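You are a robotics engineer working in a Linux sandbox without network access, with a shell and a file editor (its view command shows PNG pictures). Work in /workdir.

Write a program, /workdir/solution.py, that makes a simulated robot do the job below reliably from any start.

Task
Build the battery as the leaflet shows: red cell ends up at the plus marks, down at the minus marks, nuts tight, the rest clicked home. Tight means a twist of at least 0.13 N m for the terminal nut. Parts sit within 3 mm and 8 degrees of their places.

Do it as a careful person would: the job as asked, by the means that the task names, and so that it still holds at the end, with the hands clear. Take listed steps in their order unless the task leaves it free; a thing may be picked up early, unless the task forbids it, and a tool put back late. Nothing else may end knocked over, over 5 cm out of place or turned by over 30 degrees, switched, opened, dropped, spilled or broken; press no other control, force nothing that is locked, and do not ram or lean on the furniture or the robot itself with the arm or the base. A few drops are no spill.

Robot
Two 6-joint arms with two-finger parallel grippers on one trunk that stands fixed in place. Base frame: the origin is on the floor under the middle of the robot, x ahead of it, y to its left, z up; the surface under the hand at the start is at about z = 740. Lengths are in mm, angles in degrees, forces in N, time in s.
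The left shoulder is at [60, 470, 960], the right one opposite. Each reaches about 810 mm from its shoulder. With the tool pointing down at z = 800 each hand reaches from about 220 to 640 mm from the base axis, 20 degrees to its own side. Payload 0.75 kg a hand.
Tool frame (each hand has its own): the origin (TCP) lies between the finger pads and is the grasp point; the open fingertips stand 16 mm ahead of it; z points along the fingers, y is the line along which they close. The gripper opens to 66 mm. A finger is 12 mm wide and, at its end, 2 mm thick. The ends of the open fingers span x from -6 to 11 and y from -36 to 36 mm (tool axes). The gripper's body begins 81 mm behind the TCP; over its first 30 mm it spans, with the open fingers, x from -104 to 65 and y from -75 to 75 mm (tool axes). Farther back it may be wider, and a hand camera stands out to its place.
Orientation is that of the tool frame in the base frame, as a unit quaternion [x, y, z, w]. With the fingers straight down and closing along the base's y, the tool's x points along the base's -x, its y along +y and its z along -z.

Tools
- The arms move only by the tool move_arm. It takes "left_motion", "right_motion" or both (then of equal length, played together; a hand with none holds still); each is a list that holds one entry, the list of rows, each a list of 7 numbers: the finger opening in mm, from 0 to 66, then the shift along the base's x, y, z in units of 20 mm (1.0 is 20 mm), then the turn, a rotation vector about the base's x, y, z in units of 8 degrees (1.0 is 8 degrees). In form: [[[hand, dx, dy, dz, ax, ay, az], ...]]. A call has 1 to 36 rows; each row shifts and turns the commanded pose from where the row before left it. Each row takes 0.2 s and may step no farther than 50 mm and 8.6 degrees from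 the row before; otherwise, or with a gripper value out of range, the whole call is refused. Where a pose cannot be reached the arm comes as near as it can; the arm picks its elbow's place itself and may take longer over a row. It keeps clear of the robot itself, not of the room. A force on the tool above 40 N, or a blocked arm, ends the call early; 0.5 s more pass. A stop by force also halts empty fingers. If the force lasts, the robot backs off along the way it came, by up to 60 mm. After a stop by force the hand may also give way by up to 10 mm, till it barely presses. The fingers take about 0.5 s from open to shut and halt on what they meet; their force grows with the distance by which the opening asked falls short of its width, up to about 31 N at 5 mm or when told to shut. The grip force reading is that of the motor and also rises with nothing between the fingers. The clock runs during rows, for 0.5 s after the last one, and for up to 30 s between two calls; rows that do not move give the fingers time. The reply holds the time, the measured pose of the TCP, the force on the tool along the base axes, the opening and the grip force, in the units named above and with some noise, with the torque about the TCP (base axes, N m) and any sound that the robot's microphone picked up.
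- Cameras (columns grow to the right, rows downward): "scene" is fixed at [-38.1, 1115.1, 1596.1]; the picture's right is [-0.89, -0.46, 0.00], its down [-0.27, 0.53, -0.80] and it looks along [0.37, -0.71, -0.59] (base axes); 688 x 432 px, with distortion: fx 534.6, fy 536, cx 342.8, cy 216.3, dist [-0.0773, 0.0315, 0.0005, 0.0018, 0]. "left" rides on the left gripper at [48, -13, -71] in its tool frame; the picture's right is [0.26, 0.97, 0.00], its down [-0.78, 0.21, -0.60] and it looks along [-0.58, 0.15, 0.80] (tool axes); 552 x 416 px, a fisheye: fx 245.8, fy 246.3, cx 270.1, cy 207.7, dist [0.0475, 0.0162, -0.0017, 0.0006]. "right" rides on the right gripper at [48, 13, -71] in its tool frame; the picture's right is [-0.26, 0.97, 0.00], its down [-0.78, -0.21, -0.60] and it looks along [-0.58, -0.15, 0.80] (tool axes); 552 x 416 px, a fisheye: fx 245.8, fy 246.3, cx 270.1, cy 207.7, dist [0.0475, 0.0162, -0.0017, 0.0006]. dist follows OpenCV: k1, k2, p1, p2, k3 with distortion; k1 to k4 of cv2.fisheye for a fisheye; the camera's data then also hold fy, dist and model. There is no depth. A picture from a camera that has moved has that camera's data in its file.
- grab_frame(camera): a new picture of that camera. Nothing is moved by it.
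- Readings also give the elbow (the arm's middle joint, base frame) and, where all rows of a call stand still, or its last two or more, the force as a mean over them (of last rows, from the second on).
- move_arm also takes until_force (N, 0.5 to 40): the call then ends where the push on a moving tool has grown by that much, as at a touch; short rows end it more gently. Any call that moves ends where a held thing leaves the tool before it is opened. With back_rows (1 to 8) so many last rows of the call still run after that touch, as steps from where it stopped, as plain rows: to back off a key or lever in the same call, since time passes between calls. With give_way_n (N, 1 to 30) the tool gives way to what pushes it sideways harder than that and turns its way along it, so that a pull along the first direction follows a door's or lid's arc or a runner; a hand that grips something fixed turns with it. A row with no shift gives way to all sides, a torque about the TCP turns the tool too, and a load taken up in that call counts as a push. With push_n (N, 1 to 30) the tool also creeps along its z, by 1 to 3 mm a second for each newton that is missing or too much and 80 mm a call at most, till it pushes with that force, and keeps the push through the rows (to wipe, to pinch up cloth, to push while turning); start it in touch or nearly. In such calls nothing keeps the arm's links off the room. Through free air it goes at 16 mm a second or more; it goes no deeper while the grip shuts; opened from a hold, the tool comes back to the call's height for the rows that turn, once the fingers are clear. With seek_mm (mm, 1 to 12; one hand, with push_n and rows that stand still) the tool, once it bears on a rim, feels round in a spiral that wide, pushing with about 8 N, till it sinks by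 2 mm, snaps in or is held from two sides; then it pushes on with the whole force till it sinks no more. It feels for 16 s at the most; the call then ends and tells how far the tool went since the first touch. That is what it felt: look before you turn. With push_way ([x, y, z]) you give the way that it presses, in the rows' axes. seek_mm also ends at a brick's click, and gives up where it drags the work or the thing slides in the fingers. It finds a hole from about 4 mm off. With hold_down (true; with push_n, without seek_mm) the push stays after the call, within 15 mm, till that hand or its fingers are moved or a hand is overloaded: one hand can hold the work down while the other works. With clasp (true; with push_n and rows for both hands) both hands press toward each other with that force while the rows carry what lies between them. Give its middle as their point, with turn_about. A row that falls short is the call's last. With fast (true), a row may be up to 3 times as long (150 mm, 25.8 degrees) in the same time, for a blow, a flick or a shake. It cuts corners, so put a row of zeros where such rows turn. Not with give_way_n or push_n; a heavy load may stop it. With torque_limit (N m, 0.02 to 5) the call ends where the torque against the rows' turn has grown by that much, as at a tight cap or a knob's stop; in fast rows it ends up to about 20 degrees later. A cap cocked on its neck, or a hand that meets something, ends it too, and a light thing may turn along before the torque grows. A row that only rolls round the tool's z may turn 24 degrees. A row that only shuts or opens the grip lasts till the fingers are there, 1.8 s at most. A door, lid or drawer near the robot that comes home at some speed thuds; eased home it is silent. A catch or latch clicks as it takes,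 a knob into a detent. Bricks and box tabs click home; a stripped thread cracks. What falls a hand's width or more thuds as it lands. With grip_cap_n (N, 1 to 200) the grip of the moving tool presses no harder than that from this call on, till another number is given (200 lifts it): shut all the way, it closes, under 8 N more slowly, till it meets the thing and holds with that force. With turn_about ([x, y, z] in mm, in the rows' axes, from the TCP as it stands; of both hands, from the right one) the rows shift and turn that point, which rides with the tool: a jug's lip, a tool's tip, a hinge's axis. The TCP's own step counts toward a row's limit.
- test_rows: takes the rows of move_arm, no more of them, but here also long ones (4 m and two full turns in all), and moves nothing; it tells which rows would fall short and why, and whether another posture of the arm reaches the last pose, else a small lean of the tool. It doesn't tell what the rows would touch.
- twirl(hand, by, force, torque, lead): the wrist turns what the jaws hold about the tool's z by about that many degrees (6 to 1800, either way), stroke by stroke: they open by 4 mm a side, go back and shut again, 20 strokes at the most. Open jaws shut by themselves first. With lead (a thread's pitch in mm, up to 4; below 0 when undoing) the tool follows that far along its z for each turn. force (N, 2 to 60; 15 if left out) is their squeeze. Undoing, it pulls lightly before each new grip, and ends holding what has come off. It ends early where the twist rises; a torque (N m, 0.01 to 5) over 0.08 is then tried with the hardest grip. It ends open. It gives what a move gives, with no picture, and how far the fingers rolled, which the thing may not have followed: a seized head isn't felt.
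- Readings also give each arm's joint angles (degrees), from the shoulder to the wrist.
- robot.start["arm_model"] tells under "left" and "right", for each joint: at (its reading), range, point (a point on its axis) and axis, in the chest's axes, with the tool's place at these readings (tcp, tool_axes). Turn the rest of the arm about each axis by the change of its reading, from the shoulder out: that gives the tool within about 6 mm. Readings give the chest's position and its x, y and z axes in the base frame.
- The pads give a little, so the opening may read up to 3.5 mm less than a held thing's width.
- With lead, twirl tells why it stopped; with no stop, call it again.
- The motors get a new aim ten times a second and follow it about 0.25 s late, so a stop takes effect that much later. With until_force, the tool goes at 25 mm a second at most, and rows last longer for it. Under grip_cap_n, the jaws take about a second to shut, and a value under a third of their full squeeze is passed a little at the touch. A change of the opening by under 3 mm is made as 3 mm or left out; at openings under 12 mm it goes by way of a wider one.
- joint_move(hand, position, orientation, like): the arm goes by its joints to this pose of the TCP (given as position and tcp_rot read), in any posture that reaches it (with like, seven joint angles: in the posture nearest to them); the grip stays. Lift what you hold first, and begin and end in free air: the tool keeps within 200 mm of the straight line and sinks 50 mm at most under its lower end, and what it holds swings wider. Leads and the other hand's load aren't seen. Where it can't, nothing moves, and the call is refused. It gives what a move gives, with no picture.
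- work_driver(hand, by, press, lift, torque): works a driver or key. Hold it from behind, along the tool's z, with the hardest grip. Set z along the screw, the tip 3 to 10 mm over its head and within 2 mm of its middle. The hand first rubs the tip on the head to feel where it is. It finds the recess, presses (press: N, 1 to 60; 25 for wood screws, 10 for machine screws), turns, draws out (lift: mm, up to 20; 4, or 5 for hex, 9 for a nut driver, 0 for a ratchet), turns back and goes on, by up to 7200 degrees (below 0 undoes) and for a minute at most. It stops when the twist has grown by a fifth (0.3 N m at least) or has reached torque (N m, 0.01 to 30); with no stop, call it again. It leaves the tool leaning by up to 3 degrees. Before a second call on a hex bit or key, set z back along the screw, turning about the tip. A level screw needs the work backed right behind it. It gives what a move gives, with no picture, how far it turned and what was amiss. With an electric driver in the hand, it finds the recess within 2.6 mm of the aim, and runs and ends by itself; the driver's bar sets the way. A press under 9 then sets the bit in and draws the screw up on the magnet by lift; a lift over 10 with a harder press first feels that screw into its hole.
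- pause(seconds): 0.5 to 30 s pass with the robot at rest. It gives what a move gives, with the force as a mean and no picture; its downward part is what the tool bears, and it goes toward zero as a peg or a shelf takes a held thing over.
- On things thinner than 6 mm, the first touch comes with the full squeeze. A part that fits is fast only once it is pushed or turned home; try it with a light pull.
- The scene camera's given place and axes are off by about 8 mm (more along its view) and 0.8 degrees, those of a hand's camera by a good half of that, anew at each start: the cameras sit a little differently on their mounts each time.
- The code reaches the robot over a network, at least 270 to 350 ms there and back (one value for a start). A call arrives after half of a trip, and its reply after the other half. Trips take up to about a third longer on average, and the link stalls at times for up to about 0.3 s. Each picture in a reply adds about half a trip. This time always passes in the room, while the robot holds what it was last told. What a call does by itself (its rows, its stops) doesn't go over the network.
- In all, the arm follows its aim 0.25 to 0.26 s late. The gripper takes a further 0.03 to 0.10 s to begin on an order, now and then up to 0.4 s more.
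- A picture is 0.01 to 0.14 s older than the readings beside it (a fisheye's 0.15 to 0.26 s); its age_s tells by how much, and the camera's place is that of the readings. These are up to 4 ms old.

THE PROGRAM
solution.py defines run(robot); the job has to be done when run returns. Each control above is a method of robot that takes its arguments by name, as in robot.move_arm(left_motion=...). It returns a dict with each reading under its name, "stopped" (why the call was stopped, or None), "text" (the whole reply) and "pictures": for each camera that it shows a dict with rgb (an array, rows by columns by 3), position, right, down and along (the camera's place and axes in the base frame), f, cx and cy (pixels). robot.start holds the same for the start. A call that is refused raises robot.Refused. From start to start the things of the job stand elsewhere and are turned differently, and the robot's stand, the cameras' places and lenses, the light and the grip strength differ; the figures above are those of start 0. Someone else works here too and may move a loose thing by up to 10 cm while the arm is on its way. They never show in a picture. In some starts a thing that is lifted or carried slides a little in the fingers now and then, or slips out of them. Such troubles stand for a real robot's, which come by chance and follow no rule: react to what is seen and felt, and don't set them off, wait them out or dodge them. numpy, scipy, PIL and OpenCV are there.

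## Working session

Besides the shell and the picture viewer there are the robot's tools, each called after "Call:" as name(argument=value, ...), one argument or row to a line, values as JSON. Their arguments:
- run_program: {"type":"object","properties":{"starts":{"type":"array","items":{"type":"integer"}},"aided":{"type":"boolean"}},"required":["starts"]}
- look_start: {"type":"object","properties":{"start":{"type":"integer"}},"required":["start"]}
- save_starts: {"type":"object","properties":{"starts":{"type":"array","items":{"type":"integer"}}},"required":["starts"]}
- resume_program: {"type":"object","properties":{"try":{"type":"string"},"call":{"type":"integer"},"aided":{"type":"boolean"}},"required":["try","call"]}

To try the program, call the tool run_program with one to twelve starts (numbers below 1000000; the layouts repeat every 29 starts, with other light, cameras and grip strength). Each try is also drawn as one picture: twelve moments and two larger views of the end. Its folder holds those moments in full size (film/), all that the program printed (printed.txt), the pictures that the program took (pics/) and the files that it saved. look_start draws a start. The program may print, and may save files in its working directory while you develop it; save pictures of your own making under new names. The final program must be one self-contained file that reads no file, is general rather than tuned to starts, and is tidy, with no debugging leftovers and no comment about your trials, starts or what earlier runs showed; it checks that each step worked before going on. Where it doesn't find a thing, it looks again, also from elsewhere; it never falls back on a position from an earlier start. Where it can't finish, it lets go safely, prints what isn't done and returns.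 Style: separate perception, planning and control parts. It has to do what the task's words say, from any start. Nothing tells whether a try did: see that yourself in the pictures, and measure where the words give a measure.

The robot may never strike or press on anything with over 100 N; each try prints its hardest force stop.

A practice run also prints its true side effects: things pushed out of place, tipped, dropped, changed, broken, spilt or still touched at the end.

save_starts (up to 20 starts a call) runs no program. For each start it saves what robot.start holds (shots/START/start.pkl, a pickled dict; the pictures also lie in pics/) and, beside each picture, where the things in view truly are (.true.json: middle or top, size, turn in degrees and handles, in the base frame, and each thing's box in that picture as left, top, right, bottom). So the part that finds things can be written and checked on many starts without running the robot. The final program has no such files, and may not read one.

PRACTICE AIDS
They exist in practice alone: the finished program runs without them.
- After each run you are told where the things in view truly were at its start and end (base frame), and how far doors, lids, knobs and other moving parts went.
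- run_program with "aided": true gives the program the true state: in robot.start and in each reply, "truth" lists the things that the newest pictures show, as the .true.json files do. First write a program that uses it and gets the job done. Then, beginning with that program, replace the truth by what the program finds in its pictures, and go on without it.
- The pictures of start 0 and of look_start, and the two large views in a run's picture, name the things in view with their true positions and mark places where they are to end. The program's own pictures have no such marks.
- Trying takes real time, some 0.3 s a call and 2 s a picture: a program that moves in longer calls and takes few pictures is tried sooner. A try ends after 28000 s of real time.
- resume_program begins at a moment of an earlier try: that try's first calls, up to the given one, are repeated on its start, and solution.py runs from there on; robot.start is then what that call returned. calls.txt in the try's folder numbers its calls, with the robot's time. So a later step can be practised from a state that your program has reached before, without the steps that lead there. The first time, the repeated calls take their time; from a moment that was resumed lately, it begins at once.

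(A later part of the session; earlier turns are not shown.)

Call:
run_program(
  starts=[116,117,118,119,120,121,122,123,124,125,126,127],
  aided=true,
)

```text
start 116: the program ran to its end; ended at 2157 s after 1064 calls; force stops 0; side effects: none; picture: runs/053_start116/film.png
truly, at the start (base frame, mm): battery housing middle [363.0, 224.0, 786.0], turned 1.0 degrees; battery cell middle [334.0, 442.0, 775.0], turned -61.0 degrees; battery cell middle [444.0, 400.0, 779.0], turned -90.0 degrees; battery cell middle [444.0, 350.0, 779.0], turned -90.0 degrees; battery cell middle [340.0, 360.0, 775.0], turned 100.0 degrees; battery cell middle [505.0, 535.0, 775.0], turned 25.0 degrees; battery cell middle [496.0, 400.0, 779.0], turned -90.0 degrees; battery cell middle [496.0, 350.0, 779.0], turned -90.0 degrees; battery cell middle [557.0, 213.0, 775.0], turned -99.0 degrees; cell spacer middle [638.0, 341.0, 759.0], turned 91.0 degrees; copper contact disc middle [399.0, 109.0, 746.0], turned -145.0 degrees; copper contact disc middle [622.0, -243.0, 746.0], turned -76.0 degrees; terminal nut middle [353.0, -29.0, 747.0], turned -117.0 degrees; terminal nut middle [376.0, -106.0, 747.0], turned 106.0 degrees; battery cover middle [583.0, 112.0, 755.0], turned 22.0 degrees; balance board middle [571.0, -166.0, 762.0], turned -106.0 degrees
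truly, at the end (base frame, mm): battery housing middle [278.0, 27.0, 786.0], turned 88.0 degrees; battery cell middle [264.0, 7.0, 779.0], turned -65.0 degrees; battery cell middle [263.0, -47.0, 779.0], turned -20.0 degrees; battery cell middle [266.0, 33.0, 779.0], turned -76.0 degrees; battery cell middle [263.0, -21.0, 779.0], turned -136.0 degrees; battery cell middle [288.0, -48.0, 779.0], turned -137.0 degrees; cell spacer middle [277.0, -8.0, 810.0], turned 88.0 degrees; battery cover middle [278.0, -8.0, 827.0], turned -92.0 degrees; balance board middle [280.0, 85.0, 787.0], turned -91.0 degrees; blade fuse middle [280.0, 64.0, 789.0], turned 90.0 degrees; socket cap middle [281.0, 106.0, 792.0], turned 88.0 degrees; cell holder middle [469.0, 375.0, 749.0], turned -90.0 degrees; spacer rest middle [608.0, 339.0, 746.0], turned -92.0 degrees; fittings holder middle [562.0, -97.0, 750.0], turned -107.0 degrees

start 117: the program ran to its end; ended at 2108 s after 1018 calls; force stops 0; side effects: none; picture: runs/053_start117/film.png
truly, at the start (base frame, mm): battery housing middle [603.0, 108.0, 786.0], turned 166.0 degrees; battery cell middle [384.0, 372.0, 775.0], turned 158.0 degrees; battery cell middle [402.0, 317.0, 775.0], turned 171.0 degrees; battery cell middle [431.0, 192.0, 775.0], turned 84.0 degrees; battery cell middle [512.0, 208.0, 775.0], turned -25.0 degrees; battery cell middle [713.0, 290.0, 775.0], turned -20.0 degrees; battery cell middle [554.0, 369.0, 779.0], turned -90.0 degrees; battery cell middle [553.0, 319.0, 779.0], turned -90.0 degrees; battery cell middle [613.0, 203.0, 775.0], turned 36.0 degrees; cell spacer middle [401.0, 40.0, 746.0], turned 133.0 degrees; copper contact disc middle [711.0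, -343.0, 746.0], turned -127.0 degrees; copper contact disc middle [512.0, -15.0, 746.0], turned 142.0 degrees; terminal nut middle [414.0, -90.0, 747.0], turned 159.0 degrees; terminal nut middle [434.0, -138.0, 747.0], turned -30.0 degrees; battery cover middle [655.0, -87.0, 755.0], turned 54.0 degrees; balance board middle [550.0, -257.0, 762.0], turned -90.0 degrees
truly, at the end (base frame, mm): battery housing middle [304.0, -12.0, 786.0], turned -51.0 degrees; battery cell middle [297.0, -24.0, 779.0], turned -63.0 degrees; battery cell middle [264.0, 19.0, 779.0], turned -1.0 degrees; battery cell middle [281.0, -3.0, 779.0], turned -111.0 degrees; battery cell middle [248.0, 39.0, 779.0], turned 29.0 degrees; cell spacer middle [282.0, 16.0, 810.0], turned 128.0 degrees; battery cover middle [282.0, 16.0, 827.0], turned 128.0 degrees; balance board middle [341.0, -57.0, 787.0], turned -52.0 degrees; blade fuse middle [328.0, -40.0, 789.0], turned -53.0 degrees; socket cap middle [354.0, -73.0, 792.0], turned 129.0 degrees; cell holder middle [526.0, 344.0, 749.0], turned -90.0 degrees; fittings holder middle [522.0, -189.0, 750.0], turned -90.0 degrees; spacer rest middle [640.0, 305.0, 746.0], turned -90.0 degrees

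start 118: the program ran to its end; ended at 2253 s after 1076 calls; force stops 0; side effects: none; picture: runs/053_start118/film.png
truly, at the start (base frame, mm): battery housing middle [583.0, -94.0, 786.0], turned -170.0 degrees; battery cell middle [356.0, 335.0, 775.0], turned 32.0 degrees; battery cell middle [415.0, 245.0, 779.0], turned -85.0 degrees; battery cell middle [419.0, 195.0, 779.0], turned -85.0 degrees; battery cell middle [423.0, 145.0, 779.0], turned -85.0 degrees; battery cell middle [684.0, 342.0, 775.0], turned 36.0 degrees; battery cell middle [500.0, 286.0, 775.0], turned 20.0 degrees; battery cell middle [460.0, 88.0, 775.0], turned -177.0 degrees; battery cell middle [475.0, 149.0, 779.0], turned -85.0 degrees; cell spacer middle [395.0, -59.0, 746.0], turned 85.0 degrees; copper contact disc middle [305.0, -208.0, 746.0], turned -178.0 degrees; copper contact disc middle [310.0, -351.0, 746.0], turned -169.0 degrees; terminal nut middle [435.0, -236.0, 761.0], turned -95.0 degrees; terminal nut middle [396.0, -271.0, 750.0], turned 91.0 degrees; battery cover middle [660.0, -387.0, 755.0], turned 66.0 degrees; balance board middle [482.0, -378.0, 762.0], turned -95.0 degrees
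truly, at the end (base frame, mm): battery housing middle [276.0, -30.0, 786.0], turned -88.0 degrees; battery cell middle [263.0, -35.0, 779.0], turned 31.0 degrees; battery cell middle [286.0, 45.0, 779.0], turned 169.0 degrees; battery cell middle [262.0, -10.0, 779.0], turned -129.0 degrees; battery cell middle [288.0, -10.0, 779.0], turned 167.0 degrees; battery cell middle [289.0, -34.0, 779.0], turned -77.0 degrees; battery cell middle [260.0, 44.0, 779.0], turned -26.0 degrees; battery cell middle [261.0, 19.0, 779.0], turned 58.0 degrees; battery cell middle [286.0, 19.0, 779.0], turned 147.0 degrees; cell spacer middle [274.0, 5.0, 810.0], turned 92.0 degrees; copper contact disc middle [273.0, 31.0, 819.0], turned -168.0 degrees; copper contact disc middle [276.0, -22.0, 819.0], turned -161.0 degrees; terminal nut middle [273.0, 32.0, 832.0], turned -179.0 degrees; battery cover middle [274.0, 5.0, 827.0], turned 92.0 degrees; balance board middle [278.0, -88.0, 787.0], turned 93.0 degrees; blade fuse middle [278.0, -67.0, 789.0], turned -89.0 degrees

start 119: the program ran to its end; ended at 2346 s after 1141 calls; force stops 0; side effects: none; picture: runs/053_start119/film.png
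truly, at the start (base frame, mm): battery housing middle [499.0, -34.0, 786.0], turned -169.0 degrees; battery cell middle [444.0, 200.0, 779.0], turned -90.0 degrees; battery cell middle [298.0, 147.0, 775.0], turned -68.0 degrees; battery cell middle [298.0, 69.0, 775.0], turned 0.0 degrees; battery cell middle [414.0, 312.0, 775.0], turned 169.0 degrees; battery cell middle [559.0, 277.0, 775.0], turned 61.0 degrees; battery cell middle [496.0, 150.0, 779.0], turned -90.0 degrees; battery cell middle [496.0, 100.0, 779.0], turned -90.0 degrees; cell spacer middle [704.0, 239.0, 746.0], turned -158.0 degrees; copper contact disc middle [343.0, -232.0, 746.0], turned 13.0 degrees; copper contact disc middle [568.0, -187.0, 746.0], turned 141.0 degrees; terminal nut middle [427.0, -155.0, 747.0], turned -179.0 degrees; terminal nut middle [364.0, -303.0, 747.0], turned -20.0 degrees; battery cover middle [702.0, -494.0, 755.0], turned 45.0 degrees; balance board middle [508.0, -382.0, 762.0], turned -95.0 degrees; blade fuse middle [456.0, -444.0, 744.0], turned -170.0 degrees
truly, at the end (base frame, mm): battery housing middle [323.0, -41.0, 786.0], turned -31.0 degrees; battery cell middle [320.0, -54.0, 779.0], turned 152.0 degrees; battery cell middle [273.0, -26.0, 779.0], turned 161.0 degrees; battery cell middle [312.0, -19.0, 779.0], turned -85.0 degrees; battery cell middle [298.0, -41.0, 779.0], turned 59.0 degrees; battery cell middle [287.0, -5.0, 779.0], turned -155.0 degrees; battery cell middle [334.0, -33.0, 779.0], turned -46.0 degrees; battery cell middle [266.0, 9.0, 779.0], turned -156.0 degrees; battery cell middle [252.0, -12.0, 779.0], turned -65.0 degrees; cell spacer middle [293.0, -23.0, 810.0], turned 149.0 degrees; copper contact disc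 middle [316.0, -37.0, 819.0], turned -3.0 degrees; copper contact disc middle [270.0, -8.0, 819.0], turned -126.0 degrees; terminal nut middle [316.0, -37.0, 832.0], turned -174.0 degrees; terminal nut middle [270.0, -9.0, 832.0], turned -88.0 degrees; battery cover middle [293.0, -22.0, 827.0], turned -31.0 degrees; balance board middle [372.0, -71.0, 787.0], turned -32.0 degrees

start 120: the program ran to its end; ended at 2222 s after 1075 calls; force stops 0; side effects: none; picture: runs/053_start120/film.png
truly, at the start (base frame, mm): battery housing middle [587.0, 79.0, 786.0], turned -70.0 degrees; battery cell middle [579.0, 469.0, 775.0], turned -1.0 degrees; battery cell middle [296.0, 277.0, 775.0], turned -120.0 degrees; battery cell middle [344.0, 346.0, 775.0], turned -65.0 degrees; battery cell middle [282.0, 215.0, 775.0], turned -83.0 degrees; battery cell middle [578.0, 400.0, 775.0], turned -169.0 degrees; battery cell middle [496.0, 350.0, 779.0], turned -90.0 degrees; battery cell middle [496.0, 300.0, 779.0], turned -90.0 degrees; battery cell middle [498.0, 64.0, 775.0], turned 117.0 degrees; cell spacer middle [370.0, 160.0, 746.0], turned -179.0 degrees; copper contact disc middle [610.0, -333.0, 746.0], turned -80.0 degrees; copper contact disc middle [306.0, -309.0, 746.0], turned -91.0 degrees; terminal nut middle [414.0, -39.0, 747.0], turned 157.0 degrees; terminal nut middle [467.0, -73.0, 761.0], turned 111.0 degrees; battery cover middle [328.0, 26.0, 755.0], turned -124.0 degrees; balance board middle [534.0, -220.0, 762.0], turned -93.0 degrees
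truly, at the end (base frame, mm): battery housing middle [302.0, -25.0, 786.0], turned -59.0 degrees; battery cell middle [294.0, -35.0, 779.0], turned 102.0 degrees; battery cell middle [316.0, -22.0, 779.0], turned -150.0 degrees; cell spacer middle [284.0, 5.0, 810.0], turned 121.0 degrees; battery cover middle [284.0, 5.0, 827.0], turned -59.0 degrees; balance board middle [332.0, -74.0, 787.0], turned -59.0 degrees; blade fuse middle [322.0, -56.0, 789.0], turned -59.0 degrees; socket cap middle [343.0, -93.0, 792.0], turned -59.0 degrees; cell holder middle [468.0, 326.0, 749.0], turned -90.0 degrees; spacer rest middle [590.0, 305.0, 746.0], turned -90.0 degrees; fittings holder middle [510.0, -151.0, 750.0], turned -94.0 degrees

start 121: the program ran to its end; ended at 2115 s after 1002 calls; force stops 0; side effects: none; picture: runs/053_start121/film.png
truly, at the start (base frame, mm): battery housing middle [345.0, 4.0, 786.0], turned -9.0 degrees; battery cell middle [225.0, 195.0, 775.0], turned -66.0 degrees; battery cell middle [458.0, 308.0, 779.0], turned -93.0 degrees; battery cell middle [443.0, 120.0, 775.0], turned -17.0 degrees; battery cell middle [453.0, 208.0, 779.0], turned -93.0 degrees; battery cell middle [513.0, 355.0, 779.0], turned -93.0 degrees; battery cell middle [510.0, 305.0, 779.0], turned -93.0 degrees; battery cell middle [508.0, 255.0, 779.0], turned -93.0 degrees; battery cell middle [530.0, 146.0, 775.0], turned 20.0 degrees; cell spacer middle [664.0, 344.0, 755.0], turned -38.0 degrees; copper contact disc middle [565.0, 45.0, 746.0], turned -83.0 degrees; copper contact disc middle [447.0, -298.0, 746.0], turned -174.0 degrees; terminal nut middle [420.0, -91.0, 747.0], turned 93.0 degrees; terminal nut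 middle [406.0, -127.0, 747.0], turned -174.0 degrees; battery cover middle [654.0, -307.0, 755.0], turned -102.0 degrees; balance board middle [570.0, -331.0, 762.0], turned -91.0 degrees
truly, at the end (base frame, mm): battery housing middle [303.0, -19.0, 786.0], turned -60.0 degrees; battery cell middle [316.0, -17.0, 779.0], turned -125.0 degrees; battery cell middle [282.0, -8.0, 779.0], turned -93.0 degrees; battery cell middle [255.0, 40.0, 779.0], turned -18.0 degrees; battery cell middle [278.0, 51.0, 779.0], turned -170.0 degrees; battery cell middle [304.0, 5.0, 779.0], turned 177.0 degrees; battery cell middle [290.0, 29.0, 779.0], turned -106.0 degrees; battery cell middle [295.0, -29.0, 779.0], turned -108.0 degrees; cell spacer middle [286.0, 11.0, 810.0], turned -60.0 degrees; copper contact disc middle [273.0, 35.0, 819.0], turned 159.0 degrees; copper contact disc middle [299.0, -12.0, 819.0], turned -27.0 degrees; terminal nut middle [273.0, 35.0, 832.0], turned 6.0 degrees; terminal nut middle [299.0, -12.0, 832.0], turned 175.0 degrees; battery cover middle [286.0, 11.0, 827.0], turned -60.0 degrees; balance board middle [332.0, -70.0, 787.0], turned -61.0 degrees; blade fuse middle [322.0, -51.0, 789.0], turned -61.0 degrees

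start 122: the program ran to its end; ended at 2062 s after 973 calls; force stops 0; side effects: none; picture: runs/053_start122/film.png
truly, at the start (base frame, mm): battery housing middle [580.0, 41.0, 786.0], turned 28.0 degrees; battery cell middle [377.0, 341.0, 775.0], turned -14.0 degrees; battery cell middle [294.0, 258.0, 775.0], turned -83.0 degrees; battery cell middle [382.0, 131.0, 775.0], turned 11.0 degrees; battery cell middle [444.0, 200.0, 779.0], turned -90.0 degrees; battery cell middle [507.0, 443.0, 775.0], turned -136.0 degrees; battery cell middle [496.0, 300.0, 779.0], turned -90.0 degrees; battery cell middle [496.0, 250.0, 779.0], turned -90.0 degrees; battery cell middle [496.0, 200.0, 779.0], turned -90.0 degrees; cell spacer middle [598.0, 235.0, 757.0], turned -170.0 degrees; copper contact disc middle [520.0, -167.0, 754.0], turned -164.0 degrees; copper contact disc middle [604.0, -137.0, 746.0], turned -166.0 degrees; terminal nut middle [382.0, -78.0, 747.0], turned 82.0 degrees; terminal nut middle [343.0, -237.0, 747.0], turned -135.0 degrees; battery cover middle [732.0, -303.0, 755.0], turned 149.0 degrees; balance board middle [487.0, -342.0, 762.0], turned -108.0 degrees
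truly, at the end (base frame, mm): battery housing middle [290.0, -34.0, 786.0], turned -74.0 degrees; battery cell middle [303.0, -36.0, 779.0], turned -58.0 degrees; battery cell middle [279.0, -42.0, 779.0], turned 167.0 degrees; cell spacer middle [280.0, 0.0, 810.0], turned 106.0 degrees; battery cover middle [280.0, -1.0, 827.0], turned -74.0 degrees; balance board middle [306.0, -90.0, 787.0], turned -74.0 degrees; blade fuse middle [300.0, -70.0, 790.0], turned -73.0 degrees; socket cap middle [312.0, -110.0, 792.0], turned 106.0 degrees; cell holder middle [469.0, 276.0, 749.0], turned -90.0 degrees; fittings holder middle [481.0, -269.0, 750.0], turned -108.0 degrees; spacer rest middle [585.0, 270.0, 746.0], turned -89.0 degrees

start 123: the program ran to its end; ended at 2132 s after 1004 calls; force stops 0; side effects: none; picture: runs/053_start123/film.png
truly, at the start (base frame, mm): battery housing middle [560.0, 75.0, 786.0], turned -153.0 degrees; battery cell middle [330.0, 466.0, 775.0], turned 169.0 degrees; battery cell middle [259.0, 298.0, 775.0], turned -21.0 degrees; battery cell middle [444.0, 350.0, 779.0], turned -90.0 degrees; battery cell middle [446.0, 181.0, 775.0], turned -148.0 degrees; battery cell middle [496.0, 450.0, 779.0], turned -90.0 degrees; battery cell middle [496.0, 400.0, 779.0], turned -90.0 degrees; battery cell middle [496.0, 350.0, 779.0], turned -90.0 degrees; battery cell middle [547.0, 207.0, 775.0], turned -152.0 degrees; cell spacer middle [585.0, 280.0, 759.0], turned -14.0 degrees; copper contact disc middle [567.0, -340.0, 746.0], turned -176.0 degrees; copper contact disc middle [332.0, 116.0, 746.0], turned 176.0 degrees; terminal nut middle [345.0, -81.0, 747.0], turned -58.0 degrees; terminal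 nut middle [381.0, -209.0, 747.0], turned 174.0 degrees; battery cover middle [593.0, -77.0, 755.0], turned 87.0 degrees; balance board middle [488.0, -217.0, 762.0], turned -90.0 degrees
truly, at the end (base frame, mm): battery housing middle [307.0, -21.0, 786.0], turned -51.0 degrees; battery cell middle [321.0, -16.0, 779.0], turned 6.0 degrees; battery cell middle [301.0, -32.0, 779.0], turned 31.0 degrees; battery cell middle [304.0, 3.0, 779.0], turned -171.0 degrees; battery cell middle [270.0, 45.0, 779.0], turned 144.0 degrees; battery cell middle [286.0, 26.0, 779.0], turned 84.0 degrees; battery cell middle [285.0, -12.0, 779.0], turned 84.0 degrees; battery cell middle [251.0, 29.0, 779.0], turned -158.0 degrees; cell spacer middle [285.0, 6.0, 810.0], turned -51.0 degrees; battery cover middle [285.0, 6.0, 827.0], turned 129.0 degrees; balance board middle [344.0, -66.0, 787.0], turned -51.0 degrees; blade fuse middle [331.0, -49.0, 789.0], turned -51.0 degrees; socket cap middle [357.0, -82.0, 792.0], turned 129.0 degrees; cell holder middle [468.0, 375.0, 749.0], turned -90.0 degrees; spacer rest middle [580.0, 322.0, 746.0], turned -77.0 degrees; fittings holder middle [460.0, -150.0, 750.0], turned -91.0 degrees

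start 124: the program ran to its end; ended at 1996 s after 973 calls; force stops 0; side effects: none; picture: runs/053_start124/film.png
truly, at the start (base frame, mm): battery housing middle [475.0, 4.0, 786.0], turned -171.0 degrees; battery cell middle [408.0, 466.0, 775.0], turned -146.0 degrees; battery cell middle [273.0, 305.0, 775.0], turned 61.0 degrees; battery cell middle [243.0, 225.0, 775.0], turned -82.0 degrees; battery cell middle [433.0, 185.0, 779.0], turned -88.0 degrees; battery cell middle [400.0, 401.0, 775.0], turned -87.0 degrees; battery cell middle [491.0, 375.0, 775.0], turned -128.0 degrees; battery cell middle [483.0, 237.0, 779.0], turned -88.0 degrees; battery cell middle [485.0, 187.0, 779.0], turned -88.0 degrees; cell spacer middle [582.0, 121.0, 746.0], turned -79.0 degrees; copper contact disc middle [332.0, 7.0, 746.0], turned -140.0 degrees; copper contact disc middle [228.0, -149.0, 746.0], turned -59.0 degrees; terminal nut middle [441.0, -156.0, 761.0], turned -116.0 degrees; terminal nut middle [398.0, -216.0, 747.0], turned 99.0 degrees; battery cover middle [594.0, -162.0, 755.0], turned 115.0 degrees; balance board middle [500.0, -307.0, 762.0], turned -90.0 degrees
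truly, at the end (base frame, mm): battery housing middle [327.0, -9.0, 786.0], turned -43.0 degrees; battery cell middle [321.0, -21.0, 779.0], turned -121.0 degrees; battery cell middle [264.0, 32.0, 779.0], turned 79.0 degrees; battery cell middle [281.0, 51.0, 779.0], turned -109.0 degrees; battery cell middle [320.0, 14.0, 779.0], turned -160.0 degrees; battery cell middle [339.0, -2.0, 779.0], turned 91.0 degrees; battery cell middle [300.0, 34.0, 779.0], turned 131.0 degrees; battery cell middle [303.0, -5.0, 779.0], turned 140.0 degrees; battery cell middle [282.0, 15.0, 779.0], turned -163.0 degrees; cell spacer middle [302.0, 15.0, 810.0], turned -43.0 degrees; copper contact disc middle [282.0, 33.0, 819.0], turned -130.0 degrees; terminal nut middle [321.0, -4.0, 832.0], turned -122.0 degrees; terminal nut middle [282.0, 33.0, 832.0], turned 82.0 degrees; battery cover middle [302.0, 16.0, 827.0], turned 137.0 degrees; balance board middle [370.0, -49.0, 787.0], turned -43.0 degrees; blade fuse middle [355.0, -34.0, 789.0], turned -43.0 degrees

start 125: the program ran to its end; ended at 2582 s after 1264 calls; force stops 0; side effects: none; picture: runs/053_start125/film.png
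truly, at the start (base frame, mm): battery housing middle [612.0, 57.0, 786.0], turned 66.0 degrees; battery cell middle [356.0, 300.0, 775.0], turned -104.0 degrees; battery cell middle [283.0, 140.0, 775.0], turned 79.0 degrees; battery cell middle [378.0, 211.0, 775.0], turned 37.0 degrees; battery cell middle [365.0, 158.0, 775.0], turned 127.0 degrees; battery cell middle [461.0, 416.0, 775.0], turned 152.0 degrees; battery cell middle [496.0, 300.0, 779.0], turned -90.0 degrees; battery cell middle [496.0, 250.0, 779.0], turned -90.0 degrees; battery cell middle [437.0, 147.0, 775.0], turned -74.0 degrees; cell spacer middle [602.0, 353.0, 758.0], turned -107.0 degrees; copper contact disc middle [367.0, 28.0, 746.0], turned 176.0 degrees; copper contact disc middle [456.0, -4.0, 746.0], turned 35.0 degrees; terminal nut middle [394.0, -57.0, 747.0], turned 12.0 degrees; terminal nut middle [361.0, -112.0, 747.0], turned -28.0 degrees; battery cover middle [648.0, -270.0, 755.0], turned -61.0 degrees; balance board middle [496.0, -338.0, 762.0], turned -96.0 degrees
truly, at the end (base frame, mm): battery housing middle [273.0, -35.0, 786.0], turned -86.0 degrees; battery cell middle [255.0, 39.0, 779.0], turned -144.0 degrees; battery cell middle [261.0, -40.0, 779.0], turned -60.0 degrees; battery cell middle [257.0, 14.0, 779.0], turned 26.0 degrees; battery cell middle [282.0, 15.0, 779.0], turned -71.0 degrees; battery cell middle [287.0, -38.0, 779.0], turned -12.0 degrees; battery cell middle [280.0, 41.0, 779.0], turned -56.0 degrees; battery cell middle [259.0, -14.0, 779.0], turned -131.0 degrees; battery cell middle [285.0, -13.0, 779.0], turned -174.0 degrees; cell spacer middle [271.0, 0.0, 810.0], turned 94.0 degrees; copper contact disc middle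 [269.0, 27.0, 819.0], turned 66.0 degrees; copper contact disc middle [272.0, -26.0, 819.0], turned 19.0 degrees; terminal nut middle [269.0, 27.0, 832.0], turned -150.0 degrees; terminal nut middle [272.0, -27.0, 832.0], turned -38.0 degrees; battery cover middle [271.0, 0.0, 827.0], turned 94.0 degrees; balance board middle [277.0, -93.0, 787.0], turned -86.0 degrees

start 126: the program ran to its end; ended at 2563 s after 1242 calls; force stops 0; side effects: none; picture: runs/053_start126/film.png
truly, at the start (base frame, mm): battery housing middle [485.0, 160.0, 786.0], turned -100.0 degrees; battery cell middle [268.0, 332.0, 775.0], turned 47.0 degrees; battery cell middle [331.0, 284.0, 775.0], turned -9.0 degrees; battery cell middle [444.0, 350.0, 779.0], turned -90.0 degrees; battery cell middle [359.0, 197.0, 775.0], turned -2.0 degrees; battery cell middle [573.0, 455.0, 775.0], turned -167.0 degrees; battery cell middle [496.0, 400.0, 779.0], turned -90.0 degrees; battery cell middle [532.0, 314.0, 775.0], turned 165.0 degrees; battery cell middle [622.0, 178.0, 775.0], turned 101.0 degrees; cell spacer middle [619.0, 24.0, 746.0], turned 83.0 degrees; copper contact disc middle [343.0, -79.0, 746.0], turned -33.0 degrees; copper contact disc middle [337.0, -205.0, 746.0], turned 5.0 degrees; terminal nut middle [419.0, -135.0, 747.0], turned -62.0 degrees; terminal nut middle [369.0, -146.0, 747.0], turned 130.0 degrees; battery cover middle [322.0, 82.0, 755.0], turned 55.0 degrees; balance board middle [517.0, -214.0, 762.0], turned -87.0 degrees
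truly, at the end (base frame, mm): battery housing middle [307.0, 27.0, 786.0], turned 49.0 degrees; battery cell middle [284.0, 20.0, 779.0], turned 51.0 degrees; battery cell middle [249.0, -20.0, 779.0], turned -6.0 degrees; battery cell middle [320.0, 22.0, 779.0], turned -71.0 degrees; battery cell middle [265.0, -1.0, 779.0], turned -176.0 degrees; battery cell middle [301.0, 39.0, 779.0], turned 172.0 degrees; cell spacer middle [284.0, 0.0, 810.0], turned 49.0 degrees; battery cover middle [285.0, 0.0, 827.0], turned 49.0 degrees; balance board middle [346.0, 70.0, 787.0], turned 49.0 degrees; blade fuse middle [332.0, 54.0, 789.0], turned 49.0 degrees; socket cap middle [359.0, 86.0, 792.0], turned -131.0 degrees; cell holder middle [469.0, 375.0, 749.0], turned -90.0 degrees; spacer rest middle [590.0, 355.0, 746.0], turned -90.0 degrees; fittings holder middle [485.0, -149.0, 750.0], turned -87.0 degrees

start 127: the program ran to its end; ended at 2030 s after 953 calls; force stops 0; side effects: none; picture: runs/053_start127/film.png
truly, at the start (base frame, mm): battery housing middle [562.0, 14.0, 786.0], turned 88.0 degrees; battery cell middle [326.0, 294.0, 775.0], turned -28.0 degrees; battery cell middle [294.0, 170.0, 775.0], turned 78.0 degrees; battery cell middle [444.0, 250.0, 779.0], turned -90.0 degrees; battery cell middle [325.0, 83.0, 775.0], turned 17.0 degrees; battery cell middle [496.0, 350.0, 779.0], turned -90.0 degrees; battery cell middle [496.0, 300.0, 779.0], turned -90.0 degrees; battery cell middle [496.0, 250.0, 779.0], turned -90.0 degrees; battery cell middle [531.0, 181.0, 775.0], turned -88.0 degrees; cell spacer middle [449.0, 474.0, 746.0], turned -142.0 degrees; copper contact disc middle [350.0, -14.0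, 746.0], turned 30.0 degrees; copper contact disc middle [623.0, -359.0, 746.0], turned 62.0 degrees; terminal nut middle [352.0, -191.0, 747.0], turned -163.0 degrees; terminal nut middle [401.0, -218.0, 747.0], turned -3.0 degrees; battery cover middle [592.0, -179.0, 755.0], turned -104.0 degrees; balance board middle [500.0, -307.0, 762.0], turned -90.0 degrees
truly, at the end (base frame, mm): battery housing middle [306.0, -35.0, 786.0], turned -60.0 degrees; battery cell middle [284.0, -24.0, 779.0], turned -43.0 degrees; battery cell middle [306.0, -11.0, 779.0], turned -12.0 degrees; battery cell middle [269.0, 1.0, 779.0], turned 121.0 degrees; battery cell middle [257.0, 22.0, 779.0], turned 33.0 degrees; battery cell middle [297.0, -46.0, 779.0], turned 159.0 degrees; battery cell middle [292.0, 13.0, 779.0], turned 79.0 degrees; battery cell middle [319.0, -33.0, 779.0], turned 135.0 degrees; battery cell middle [279.0, 36.0, 779.0], turned -168.0 degrees; cell spacer middle [288.0, -5.0, 810.0], turned 120.0 degrees; copper contact disc middle [275.0, 19.0, 819.0], turned 120.0 degrees; copper contact disc middle [301.0, -29.0, 819.0], turned 103.0 degrees; terminal nut middle [274.0, 18.0, 832.0], turned -165.0 degrees; terminal nut middle [302.0, -29.0, 832.0], turned -5.0 degrees; battery cover middle [288.0, -5.0, 827.0], turned -60.0 degrees; balance board middle [335.0, -86.0, 787.0], turned -60.0 degrees
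```

```bash
cd /workdir; for d in runs/053_*; do echo $d; grep -h "^!!\|RESULT" $d/log.txt | cut -c1-150; done
```

```text
runs/053_start116
RESULT 17 clicks 4 cpu 65
runs/053_start117
!! #860 Trouble the cover is no longer where it was | complete:229 fit:243 bring:208 fetch:198 <genexpr>:198 pick:170 take:217 come_over:204
RESULT 17 clicks 4 cpu 62
runs/053_start118
!! #604 Trouble the nut is no longer where it was | complete:229 fit:243 bring:208 fetch:198 <genexpr>:198 pick:170 take:217 come_over:204
RESULT 17 clicks 4 cpu 73
runs/053_start119
!! #537 Trouble the fingers missed the spacer | complete:229 fit:243 bring:208 fetch:198 <genexpr>:198 pick:170 take:220 close_on:182
!! #956 Trouble something is in the way at the fuse | complete:229 fit:243 bring:208 fetch:198 <genexpr>:198 pick:170 take:219
RESULT 17 clicks 4 cpu 76
runs/053_start120
!! #219 Trouble the cell slipped out of the left hand | complete:229 fit:243 bring:208 fetch:198 <genexpr>:198 pick:170 take:223 rise:47 move:37 check
!! #521 Trouble the cell slipped out of the left hand | complete:229 fit:243 bring:208 fetch:198 <genexpr>:198 pick:170 take:223 rise:47 move:37 check
RESULT 17 clicks 5 cpu 72
runs/053_start121
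!! #532 Trouble the disc slipped out of the left hand | complete:229 fit:243 bring:208 fetch:198 <genexpr>:198 pick:170 take:223 rise:47 move:37 check
RESULT 17 clicks 4 cpu 61
runs/053_start122
RESULT 17 clicks 4 cpu 63
runs/053_start123
!! #871 Trouble something is in the way at the fuse | complete:229 fit:243 bring:208 fetch:198 <genexpr>:198 pick:176 push:240
RESULT 17 clicks 4 cpu 80
runs/053_start124
!! #65 Trouble the disc is no longer where it was | place_housing:127 move_housing:139 clear_away:150 pick:170 take:217 come_over:204
!! #568 Trouble the disc has swung in the fingers | complete:229 fit:245 insert:135 aim:80 measure:74
RESULT 17 clicks 4 cpu 74
runs/053_start125
!! #125 Trouble the cell slipped out of the left hand | complete:229 fit:243 bring:208 fetch:198 <genexpr>:198 pick:170 take:223 rise:47 move:37 check
!! #343 Trouble the cell slipped out of the left hand | complete:229 fit:243 bring:208 fetch:198 <genexpr>:198 pick:170 take:223 rise:47 move:37 check
!! #653 Trouble the disc is no longer where it was | complete:229 fit:243 bring:208 fetch:198 <genexpr>:198 pick:170 take:217 come_over:204
!! #733 Trouble no disc was found within reach | complete:229 fit:243 bring:208 fetch:201
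!! #830 Trouble the nut has swung in the fingers | complete:229 fit:245 insert:138 is_caught:122 measure:74
RESULT 17 clicks 4 cpu 92
runs/053_start126
!! #88 Trouble the cover is no longer where it was | place_housing:127 move_housing:139 clear_away:150 pick:170 take:217 come_over:204
!! #159 Trouble the cell slipped out of the left hand | complete:229 fit:243 bring:208 fetch:198 <genexpr>:198 pick:170 take:223 rise:47 move:37 check
!! #605 Trouble the fingers missed the spacer | complete:229 fit:243 bring:208 fetch:198 <genexpr>:198 pick:170 take:220 close_on:182
RESULT 17 clicks 4 cpu 108
runs/053_start127
!! #201 Trouble the cell slipped out of the left hand | complete:229 fit:243 bring:208 fetch:198 <genexpr>:198 pick:170 take:223 rise:47 move:37 check
RESULT 17 clicks 4 cpu 69
```

```bash
cd /workdir; grep -n "heard" runs/053_start120/log.txt | cut -c1-120; ctx(){ grep -n -B$3 -A$4 "^!! #$2 " runs/053_start$1/log.txt | cut -d- -f2- | cut -c1-150; echo; }; ctx 119 537 7 12; ctx 126 605 8 10; ctx 119 956 6 14; ctx 123 871 7 22
```

```text
572:   #972 move_arm 2031.3 ['heard: snap']
600:   #1008 move_arm 2096.4 ['heard: snap']
623:   #1037 move_arm 2152.6 ['heard: snap']
650:   #1070 move_arm 2210.4 ['heard: snap']
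652:   #1071 move_arm 2212.0 ['heard: pop']
653:   #1072 move_arm 2213.2 ['heard: snap']
== checkpoint 522 minus cell t=969 real 1444
  #526 look spacer s145 sup 0.83 138 [708.5 231.6 749.7] err [4.5 -7.4 3.7] tilt 0/0 yaw -0.2 
  #529 again spacer s146 sup 0.90 148 [709.3 231.6 749.3] err [5.3 -7.4 3.3] tilt 0/0 yaw -0.2 
  #529 pick 12.5 left 66.0 [0.4 -0.0 -0.9]
  #531 hover spacer s147 sup 0.92 114 [707.6 232.2 749.5] err [3.6 -6.8 3.5] tilt 0/0 yaw -0.1 
  #536 grip 4.4 55 [-3.4 2.8 -3.6 10.2 0.1 0.1]
Once more: the fingers missed the spacer.
385:!! #537 Trouble the fingers missed the spacer | complete:229 fit:243 bring:208 fetch:198 <genexpr>:198 pick:170 take:220 close_on:182
  #541 look spacer s148 sup 0.84 138 [714.5 188.5 750.1] err [3.5 -8.5 4.1] tilt 1/0 yaw -0.8 
  #543 again spacer s149 sup 0.88 118 [713.8 189.1 749.7] err [2.8 -7.9 3.7] tilt 0/0 yaw -0.7 
  #543 pick 14.1 left 66.0 [0.6 -0.0 -0.8]
  #545 hover spacer s150 sup 0.82 83 [714.4 190.7 749.6] err [3.4 -6.3 3.6] tilt 1/0 yaw -0.6 
  #549 grip 54.2 55 [-2.3 1.1 -0.7 0.2 -0.2 -0.2]
** #550 moved cell spacer [712. 198. 861.] 178.0 0
  #551 held spacer s151 sup 0.83 35 [715.2 190.6 864.1] err [3.2 -7.4 2.1] tilt 0/0 yaw -0.1 [-1.6 0.2 0.8 0.0 0.3 -0.4]
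  #551 ways inf inf 10.0
  #551 aside 8.8 [0.4 0.9 -0.3 353.2 0.7 -0.5 -0.6 175.4 -0.6 0.0 -0.8 759.9 0.0 0.0 0.0 1.0]
** #552 moved cell spacer [329. 140. 763.] 61.0 1
  #553 held spacer s152 sup 0.79 33 [333.3 135.6 764.9] err [4.3 -4.4 1.9] tilt 0/1 yaw -0.6 [-0.1 -0.1 -0.3 -0.0 0.1 0.1]
  #555 down [1.6 0.6 1.9] [-6.8 7.5 13.4]

  #592 hooked [1.1 -3.2 4.1] [-2.8 1.2 5.8]
  #593 pushed [-44.0 31.2 3.5] [7.2 -4.0 0.8]
  #596 look spacer s171 sup 0.92 166 [571.1 52.3 748.8] err [2.1 -6.7 2.8] tilt 1/0 yaw -0.8 
  #599 again spacer s172 sup 0.91 135 [570.2 53.3 748.5] err [1.2 -5.7 2.5] tilt 0/0 yaw -0.9 
  #599 pick 11.1 left 66.0 [0.1 -0.7 -0.8]
  #601 hover spacer s173 sup 0.78 126 [571.2 52.1 749.4] err [2.2 -6.9 3.4] tilt 0/0 yaw -0.8 
  #604 grip 5.2 55 [3.7 0.2 -3.8 10.3 0.2 0.0]
Once more: the fingers missed the spacer.
374:!! #605 Trouble the fingers missed the spacer | complete:229 fit:243 bring:208 fetch:198 <genexpr>:198 pick:170 take:220 close_on:182
  #609 look spacer s174 sup 0.84 151 [598.0 44.3 748.4] err [2.0 -6.7 2.4] tilt 1/0 yaw -0.7 
  #612 again spacer s175 sup 0.82 128 [597.9 44.6 748.2] err [1.9 -6.4 2.2] tilt 1/0 yaw -0.5 
  #612 pick inf None None 
  #612 push 2.9 left [591.8 86.2 744.7] [0.4 -0.3 -0.9] [555.2 91.4 744.7] [578.6 53.3 741.7] 95.3
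  #614 hover spacer s176 sup 0.95 110 [597.0 45.0 748.5] err [1.0 -6.0 2.5] tilt 1/0 yaw -0.2 
  #616 hooked [-0.1 -0.9 0.3] [-7.7 6.0 4.4]
  #617 pushed [-34.0 4.6 0.3] [7.5 -4.9 -2.8]
  #620 look spacer s177 sup 0.88 153 [575.0 57.9 747.8] err [2.0 -6.1 1.8] tilt 0/0 yaw -0.5 
  #624 again spacer s178 sup 0.84 135 [575.8 57.8 748.1] err [2.8 -6.2 2.1] tilt 0/0 yaw -0.4 
  #624 pick 7.2 left 66.0 [0.1 -0.6 -0.8]

== checkpoint 945 cover t=1958 real 3169
  #948 look fuse s226 sup 0.93 100 [451.5 -449.9 743.7]  
  #950 again fuse s227 sup 0.96 102 [451.0 -448.7 744.0]  
  #950 pick 8.0 right 43 [-0.6 -0.1 -0.8]
  #952 hover fuse s228 sup 0.81 84 [450.5 -449.5 745.2]  
Once more: something is in the way at the fuse.
628:!! #956 Trouble something is in the way at the fuse | complete:229 fit:243 bring:208 fetch:198 <genexpr>:198 pick:170 take:219
  #960 look fuse s229 sup 0.95 102 [451.8 -450.0 743.8]  
  #962 again fuse s230 sup 0.94 100 [451.1 -448.7 744.2]  
  #962 pick 10.4 right 43 [0.0 0.0 -1.0]
  #964 hover fuse s231 sup 0.83 88 [451.0 -449.7 745.6]  
  #969 grip 28.1 29 [-0.4 -0.3 -1.0 0.1 -0.2 0.1]
  #971 held fuse s232 sup 0.90 80 [449.5 -448.5 860.4]  [0.3 -0.1 0.2 -0.1 0.6 0.1]
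  #971 ways inf inf 10.0
  #971 aside 7.2 [-0.5 0.9 0.0 481.3 0.9 0.5 -0.0 -545.7 -0.0 -0.0 -1.0 758.1 0.0 0.0 0.0 1.0]
  #973 held fuse s233 sup 0.80 70 [475.8 -534.9 766.5]  [0.1 0.0 0.3 0.0 1.3 -0.2]
  #976 down [-0.4 -2.2 -0.8] [-6.2 -0.1 15.5]
  #981 look fuse s234 sup 0.97 104 [475.1 -537.1 742.5]  
  #983 again fuse s235 sup 1.00 106 [476.0 -535.2 743.5]  
  #983 pick 6.9 right 43 [-0.3 0.6 -0.7]
  #985 hover fuse s236 sup 0.93 74 [475.4 -536.0 745.3]  

  #862 look fuse s206 sup 1.00 107 [644.0 -192.5 742.0]  
  #865 again fuse s207 sup 0.91 96 [643.2 -192.1 743.3]  
  #865 pick inf None None 
  #865 push 4.7 right [639.9 -226.7 745.7] [0.5 0.2 -0.9] [643.6 -187.9 745.7] [644.3 -158.3 744.5] 35.6
  #867 hover fuse s208 sup 0.98 95 [642.7 -193.1 745.7]  
  #871 hooked [-0.7 0.5 1.7] [-7.5 -3.5 1.8]
Once more: something is in the way at the fuse.
539:!! #871 Trouble something is in the way at the fuse | complete:229 fit:243 bring:208 fetch:198 <genexpr>:198 pick:176 push:240
  #875 look fuse s209 sup 0.55 36 [723.0 -47.7 753.8]  
  #879 again fuse s210 sup 0.24 20 [715.0 -49.6 767.1]  
  #882 look fuse s211 sup 0.16 17 [788.0 268.6 745.0]  
  #885 look fuse s212 sup 0.13 11 [770.9 159.9 756.0]  
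  #888 look fuse s213 sup 0.96 103 [643.1 -192.4 743.7]  
  #890 again fuse s214 sup 0.97 96 [643.7 -193.3 744.3]  
  #890 pick inf None None 
  #890 push 3.9 right [675.3 -196.1 745.7] [0.5 0.3 -0.8] [596.6 -189.0 745.7] [572.1 -183.1 744.5] 174.9
  #892 hover fuse s215 sup 0.93 92 [641.8 -193.6 746.6]  
  #896 hooked [-0.4 -1.2 -0.7] [-8.2 -4.8 2.5]
  #897 pushed [-73.9 6.6 2.1] [8.6 3.8 -3.0]
  #900 look fuse s216 sup 0.96 103 [575.0 -197.0 741.4]  
  #903 again fuse s217 sup 0.89 93 [574.1 -196.0 743.3]  
  #903 pick 8.8 right 43 [-0.2 0.6 -0.8]
  #905 hover fuse s218 sup 0.95 78 [574.2 -196.2 745.4]  
  #909 grip 28.1 29 [-0.1 -1.5 -1.9 0.2 -0.0 0.1]
  #911 held fuse s219 sup 1.00 52 [573.8 -196.9 856.1]  [-0.5 0.0 -0.7 0.0 -0.4 0.4]
  #914 held fuse s220 sup 0.98 50 [338.2 -49.6 875.4]  [0.0 -0.0 -0.1 0.0 0.2 -0.0]
  #914 housing right 0.99 179 [-0.5 0.2 2.9 0.5 0.4 0.4] H [311.3 -21.0 -50.6] off [-1.1 -0.3 0.1 1.1 -0.2 -0.5]
  #916 aim housing s221 sup 0.89 152 [311.6 -21.3 788.0] err [4.6 -1.3 2.0] tilt 1/0 yaw 0.4 [0.3 0.2 -0.1 0.1 -0.1 0.0]
  #916 place [-1.4 -0.8 22.4]
  #919 aim housing s222 sup 0.86 140 [311.5 -21.6 788.1] err [4.5 -1.6 2.1] tilt 1/0 yaw 0.5 [0.2 -0.2 0.1 0.1 -0.1 0.0]
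```

```bash
cd /workdir; ctx(){ grep -n -B$3 -A$4 "^!! #$2 " runs/053_start$1/log.txt | cut -d- -f2- | cut -c1-150; echo; }; ctx 124 568 12 8; ctx 125 733 12 12; ctx 125 830 16 16
```

```text
  #560 place [-0.3 -2.1 28.2]
  #564 held disc s161 sup 0.95 37 [316.3 -6.6 839.4] err [-4.7 -0.6 0.4] tilt 1/1 [0.0 0.0 0.0 -0.0 -0.1 0.0]
  #564 aim housing s161 sup 0.83 254 [321.8 -12.3 785.7] err [-4.2 -0.3 -0.3] tilt 0/0 yaw -0.0 [0.1 -0.1 -0.2 -0.0 0.1 0.1]
  #564 place [-0.1 0.6 20.2]
  #565 lower 13.2 [-1.1 3.4 18.4] F [0.3 -0.1 7.9]
  #566 held disc s162 sup 0.97 35 [317.4 -4.1 837.6] err [-4.6 -0.1 0.6] tilt 3/3 [0.4 0.1 -0.0 0.1 -3.2 0.0]
  #566 aim housing s162 sup 0.81 252 [321.7 -12.1 785.8] err [-4.3 -0.1 -0.2] tilt 0/0 yaw -0.1 [-0.3 0.1 0.1 0.0 0.1 -0.0]
  #566 place [-0.7 3.0 18.3]
  #568 held disc s163 sup 0.97 34 [314.2 -5.3 838.6] err [-4.8 -0.3 -0.4] tilt 11/9 [1.0 0.1 0.3 0.3 -10.4 0.1]
  #568 aim housing s163 sup 0.84 255 [321.5 -12.1 785.7] err [-4.5 -0.1 -0.3] tilt 0/0 yaw -0.0 [-0.1 -0.2 -0.1 -0.1 -0.1 0.0]
  #568 place [-1.9 -0.7 19.6]
Once more: the disc has swung in the fingers.
370:!! #568 Trouble the disc has swung in the fingers | complete:229 fit:245 insert:135 aim:80 measure:74
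  #571 held disc s164 sup 1.00 35 [314.0 -6.1 868.7] err [-5.0 -0.1 0.7] tilt 11/9 [0.7 -0.1 0.4 -0.6 -0.1 0.1]
  #573 held disc s165 sup 0.95 35 [314.9 -8.0 861.8] err [-5.1 -1.0 -0.2] tilt 0/2 [0.5 -0.2 0.2 0.2 -0.0 -0.1]
  #573 housing right 0.87 314 [1.8 -0.3 -0.8 -0.4 -0.6 -0.2] H [321.9 -12.6 -40.2] off [-0.2 -0.5 -0.2 1.2 1.8 2.1]
  #575 held disc s166 sup 0.87 33 [316.2 -6.9 850.2] err [-4.8 -0.9 2.2] tilt 1/2 [0.1 -0.0 0.1 -0.0 -0.1 0.0]
  #575 aim housing s166 sup 0.87 292 [322.2 -12.8 786.3] err [-3.8 -0.8 0.3] tilt 1/0 yaw -0.3 [0.5 -0.0 1.1 0.0 -0.2 -0.0]
  #575 place [-0.1 0.4 30.4]
  #576 lower 23.4 [-0.3 0.1 22.4] F [1.2 -0.2 2.6]
  #577 lower 15.4 [-0.5 0.5 17.6] F [-1.3 -2.4 6.6]

  #715 lower -0.9 [-0.2 0.7 2.1] F [3.0 8.0 2.5]
  #716 lower -0.9 [0.4 0.8 2.2] F [-1.3 -3.4 12.3]
  #720 housing right 0.82 203 [-0.7 -0.1 0.2 -0.2 -0.1 0.1] H [278.9 -30.3 -86.2] off [-0.7 -0.5 0.0 2.0 0.1 2.0]
  #720 seated disc s204 sup 0.88 43 [274.7 31.0 819.6] err [1.7 -2.0 0.6] tilt 1/0 [0.7 -0.2 0.1 0.7 0.3 0.0]
== checkpoint 720 disc t=1396 real 2153
  #723 look disc s205 sup 0.97 56 [455.2 -5.7 747.8] err [-0.8 -1.7 1.8] tilt 1/0 
  #725 again disc s206 sup 0.40 23 [457.6 -5.8 746.9] err [1.6 -1.8 0.9] tilt 1/0 
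  #727 look disc s207 sup 0.37 21 [470.6 -475.6 739.7] err [14.6 -471.6 -6.3] tilt 23/0 
  #729 askew disc s208 sup 0.45 9 [271.6 -4.0 820.1] err [-1.4 -37.0 1.1] tilt 118/0 [-20.7 -10.2 8.8 -67.1 105.5 47.8]
  #731 askew disc s209 sup 0.42 8 [289.6 3.4 817.7] err [16.6 -29.6 -1.3] tilt 137/0 [-24.0 9.4 7.7 -134.5 49.9 38.8]
  #733 askew disc s210 sup 0.41 11 [271.9 10.5 830.8] err [-1.1 -22.5 11.8] tilt 84/0 [-37.9 -7.9 16.2 -1.4 89.6 63.1]
Once more: no disc was found within reach.
428:!! #733 Trouble no disc was found within reach | complete:229 fit:243 bring:208 fetch:201
  #762 housing right 0.92 356 [1.2 -0.5 -0.7 -0.1 -0.6 -0.5] H [278.8 -30.4 -86.4] off [-0.7 -0.5 -0.0 2.0 0.2 2.0]
  #764 housing right 0.88 347 [-0.3 -0.1 0.2 0.1 -0.4 0.2] H [278.8 -30.2 -86.3] off [-0.7 -0.5 -0.0 2.0 0.2 2.0]
  #766 look disc s225 sup 0.76 44 [457.3 -3.7 744.1] err [1.3 0.3 -1.9] tilt 1/0 
  #768 again disc s226 sup 1.00 58 [457.2 -5.9 745.9] err [1.2 -1.9 -0.1] tilt 1/0 
  #768 pick 5.2 left 29 [0.1 -0.1 -1.0]
  #771 hover disc s227 sup 1.00 56 [457.7 -5.3 748.0] err [1.7 -1.3 2.0] tilt 1/0 
  #776 grip 15.1 15 [0.9 0.9 1.6 -0.1 0.4 0.1]
** #777 moved copper contact disc [456.  -5. 860.] 35.0 0
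  #778 held disc s228 sup 1.00 36 [458.1 -5.8 861.6] err [3.1 -0.8 3.6] tilt 1/1 [0.1 -0.2 -0.6 0.3 0.6 -0.0]
  #780 held disc s229 sup 1.00 36 [339.0 -21.6 854.7] err [2.0 -0.6 0.7] tilt 1/0 [0.0 0.0 -0.1 -0.0 -0.2 0.0]
  #780 housing left 0.84 193 [-0.9 0.8 1.2 0.2 0.3 0.1] H [279.0 -30.2 -86.3] off [1.3 -0.5 0.6 -3.4 -0.6 1.1]
  #783 held disc s230 sup 1.00 37 [279.6 -23.8 851.3] err [2.6 -1.8 2.3] tilt 1/1 [-0.0 0.0 0.0 0.1 -0.0 0.0]

  #815 aim housing s237 sup 0.74 165 [279.6 -30.2 786.1] err [2.6 -1.2 0.1] tilt 0/0 yaw -0.5 [-0.1 0.1 0.2 0.1 -0.2 -0.2]
  #815 place [0.9 0.5 18.4]
  #819 held nut s238 sup 0.95 36 [275.1 33.0 843.2] err [2.1 -1.0 0.2] tilt 1/1 [-0.1 -0.1 0.1 -0.3 0.1 0.0]
  #819 aim housing s238 sup 0.71 144 [279.7 -30.1 785.9] err [2.7 -1.1 -0.1] tilt 0/0 yaw -0.5 [0.1 0.1 -0.1 -0.1 -0.1 -0.0]
  #819 place [-1.0 -0.5 11.7]
  #823 held nut s239 sup 0.95 36 [275.0 30.0 839.7] err [2.0 -1.0 0.7] tilt 1/0 [-0.0 -0.0 0.1 0.0 -0.0 -0.0]
  #823 aim housing s239 sup 0.73 153 [279.3 -29.5 785.8] err [2.3 -0.5 -0.2] tilt 1/0 yaw -0.5 [-0.5 -0.3 -0.1 0.1 -0.2 -0.1]
  #823 place [2.7 -0.5 8.5]
  #826 lower 3.4 [-0.5 0.3 6.1] F [0.8 2.6 8.0]
  #827 lower -0.9 [-0.6 0.5 6.0] F [0.8 -0.4 10.9]
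  #828 lower 3.0 [-0.7 0.4 6.0] F [0.6 1.5 11.4]
  #829 lower 3.0 [-0.7 0.4 6.0] F [-3.4 -7.3 9.1]
  #830 held nut s240 sup 0.90 26 [275.7 33.0 835.5] err [3.7 1.0 -1.5] tilt 12/0 [0.9 0.7 -1.4 8.8 -8.3 -0.0]
  #830 aim housing s240 sup 0.83 157 [279.4 -31.3 786.9] err [3.4 -1.3 0.9] tilt 1/0 yaw 0.3 [1.9 0.2 1.1 0.2 -0.1 0.8]
  #830 place [-3.3 2.2 3.5]
Once more: the nut has swung in the fingers.
480:!! #830 Trouble the nut has swung in the fingers | complete:229 fit:245 insert:138 is_caught:122 measure:74
  #833 held nut s241 sup 0.95 36 [272.3 32.6 868.7] err [2.3 -0.4 -0.3] tilt 2/3 [-2.3 -2.1 1.4 -7.3 7.1 -0.0]
  #835 held nut s242 sup 0.92 35 [277.7 30.4 864.0] err [1.7 -0.6 1.0] tilt 1/1 [-0.3 -0.3 0.6 -0.3 0.5 0.0]
  #835 housing right 0.87 194 [3.3 -4.4 0.5 -0.4 0.3 2.7] H [276.7 -33.3 -83.7] off [-0.7 -0.5 -0.0 2.0 0.2 2.0]
  #837 held nut s243 sup 0.92 35 [267.9 24.9 849.3] err [1.9 -0.1 1.3] tilt 0/1 [-0.0 -0.0 0.1 0.1 0.1 0.0]
  #837 aim housing s243 sup 0.83 166 [275.8 -33.5 786.7] err [1.8 -0.5 0.7] tilt 1/0 yaw 0.4 [-0.8 0.1 0.2 -0.1 0.1 -0.0]
  #837 place [2.5 -1.9 16.1]
  #839 held nut s244 sup 0.92 35 [270.1 27.1 842.8] err [2.1 0.1 0.8] tilt 1/1 [-0.0 0.1 0.2 -0.0 -0.1 -0.1]
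  #839 aim housing s244 sup 0.85 172 [275.5 -33.5 786.7] err [1.5 -0.5 0.7] tilt 1/0 yaw 0.2 [0.0 -0.4 0.0 -0.0 0.0 -0.2]
  #839 place [0.5 0.7 9.6]
  #842 held nut s245 sup 0.92 35 [268.9 27.4 843.7] err [1.9 -0.6 0.7] tilt 1/1 [-0.1 -0.1 0.2 -0.1 0.1 -0.0]
  #842 aim housing s245 sup 0.87 164 [275.5 -33.3 786.4] err [1.5 -0.3 0.4] tilt 1/0 yaw 0.4 [-0.3 -0.0 -0.3 -0.1 0.2 0.2]
  #842 place [0.1 -0.5 10.7]
  #843 lower 3.7 [-1.0 0.5 4.6] F [0.3 -0.1 2.0]
  #844 lower -1.5 [-1.2 0.1 4.3] F [1.0 2.4 11.7]
  #845 lower 1.3 [-1.3 0.1 4.4] F [-0.2 -0.1 8.5]
  #846 lower 1.4 [-1.2 0.1 4.3] F [-0.8 0.0 12.8]
```

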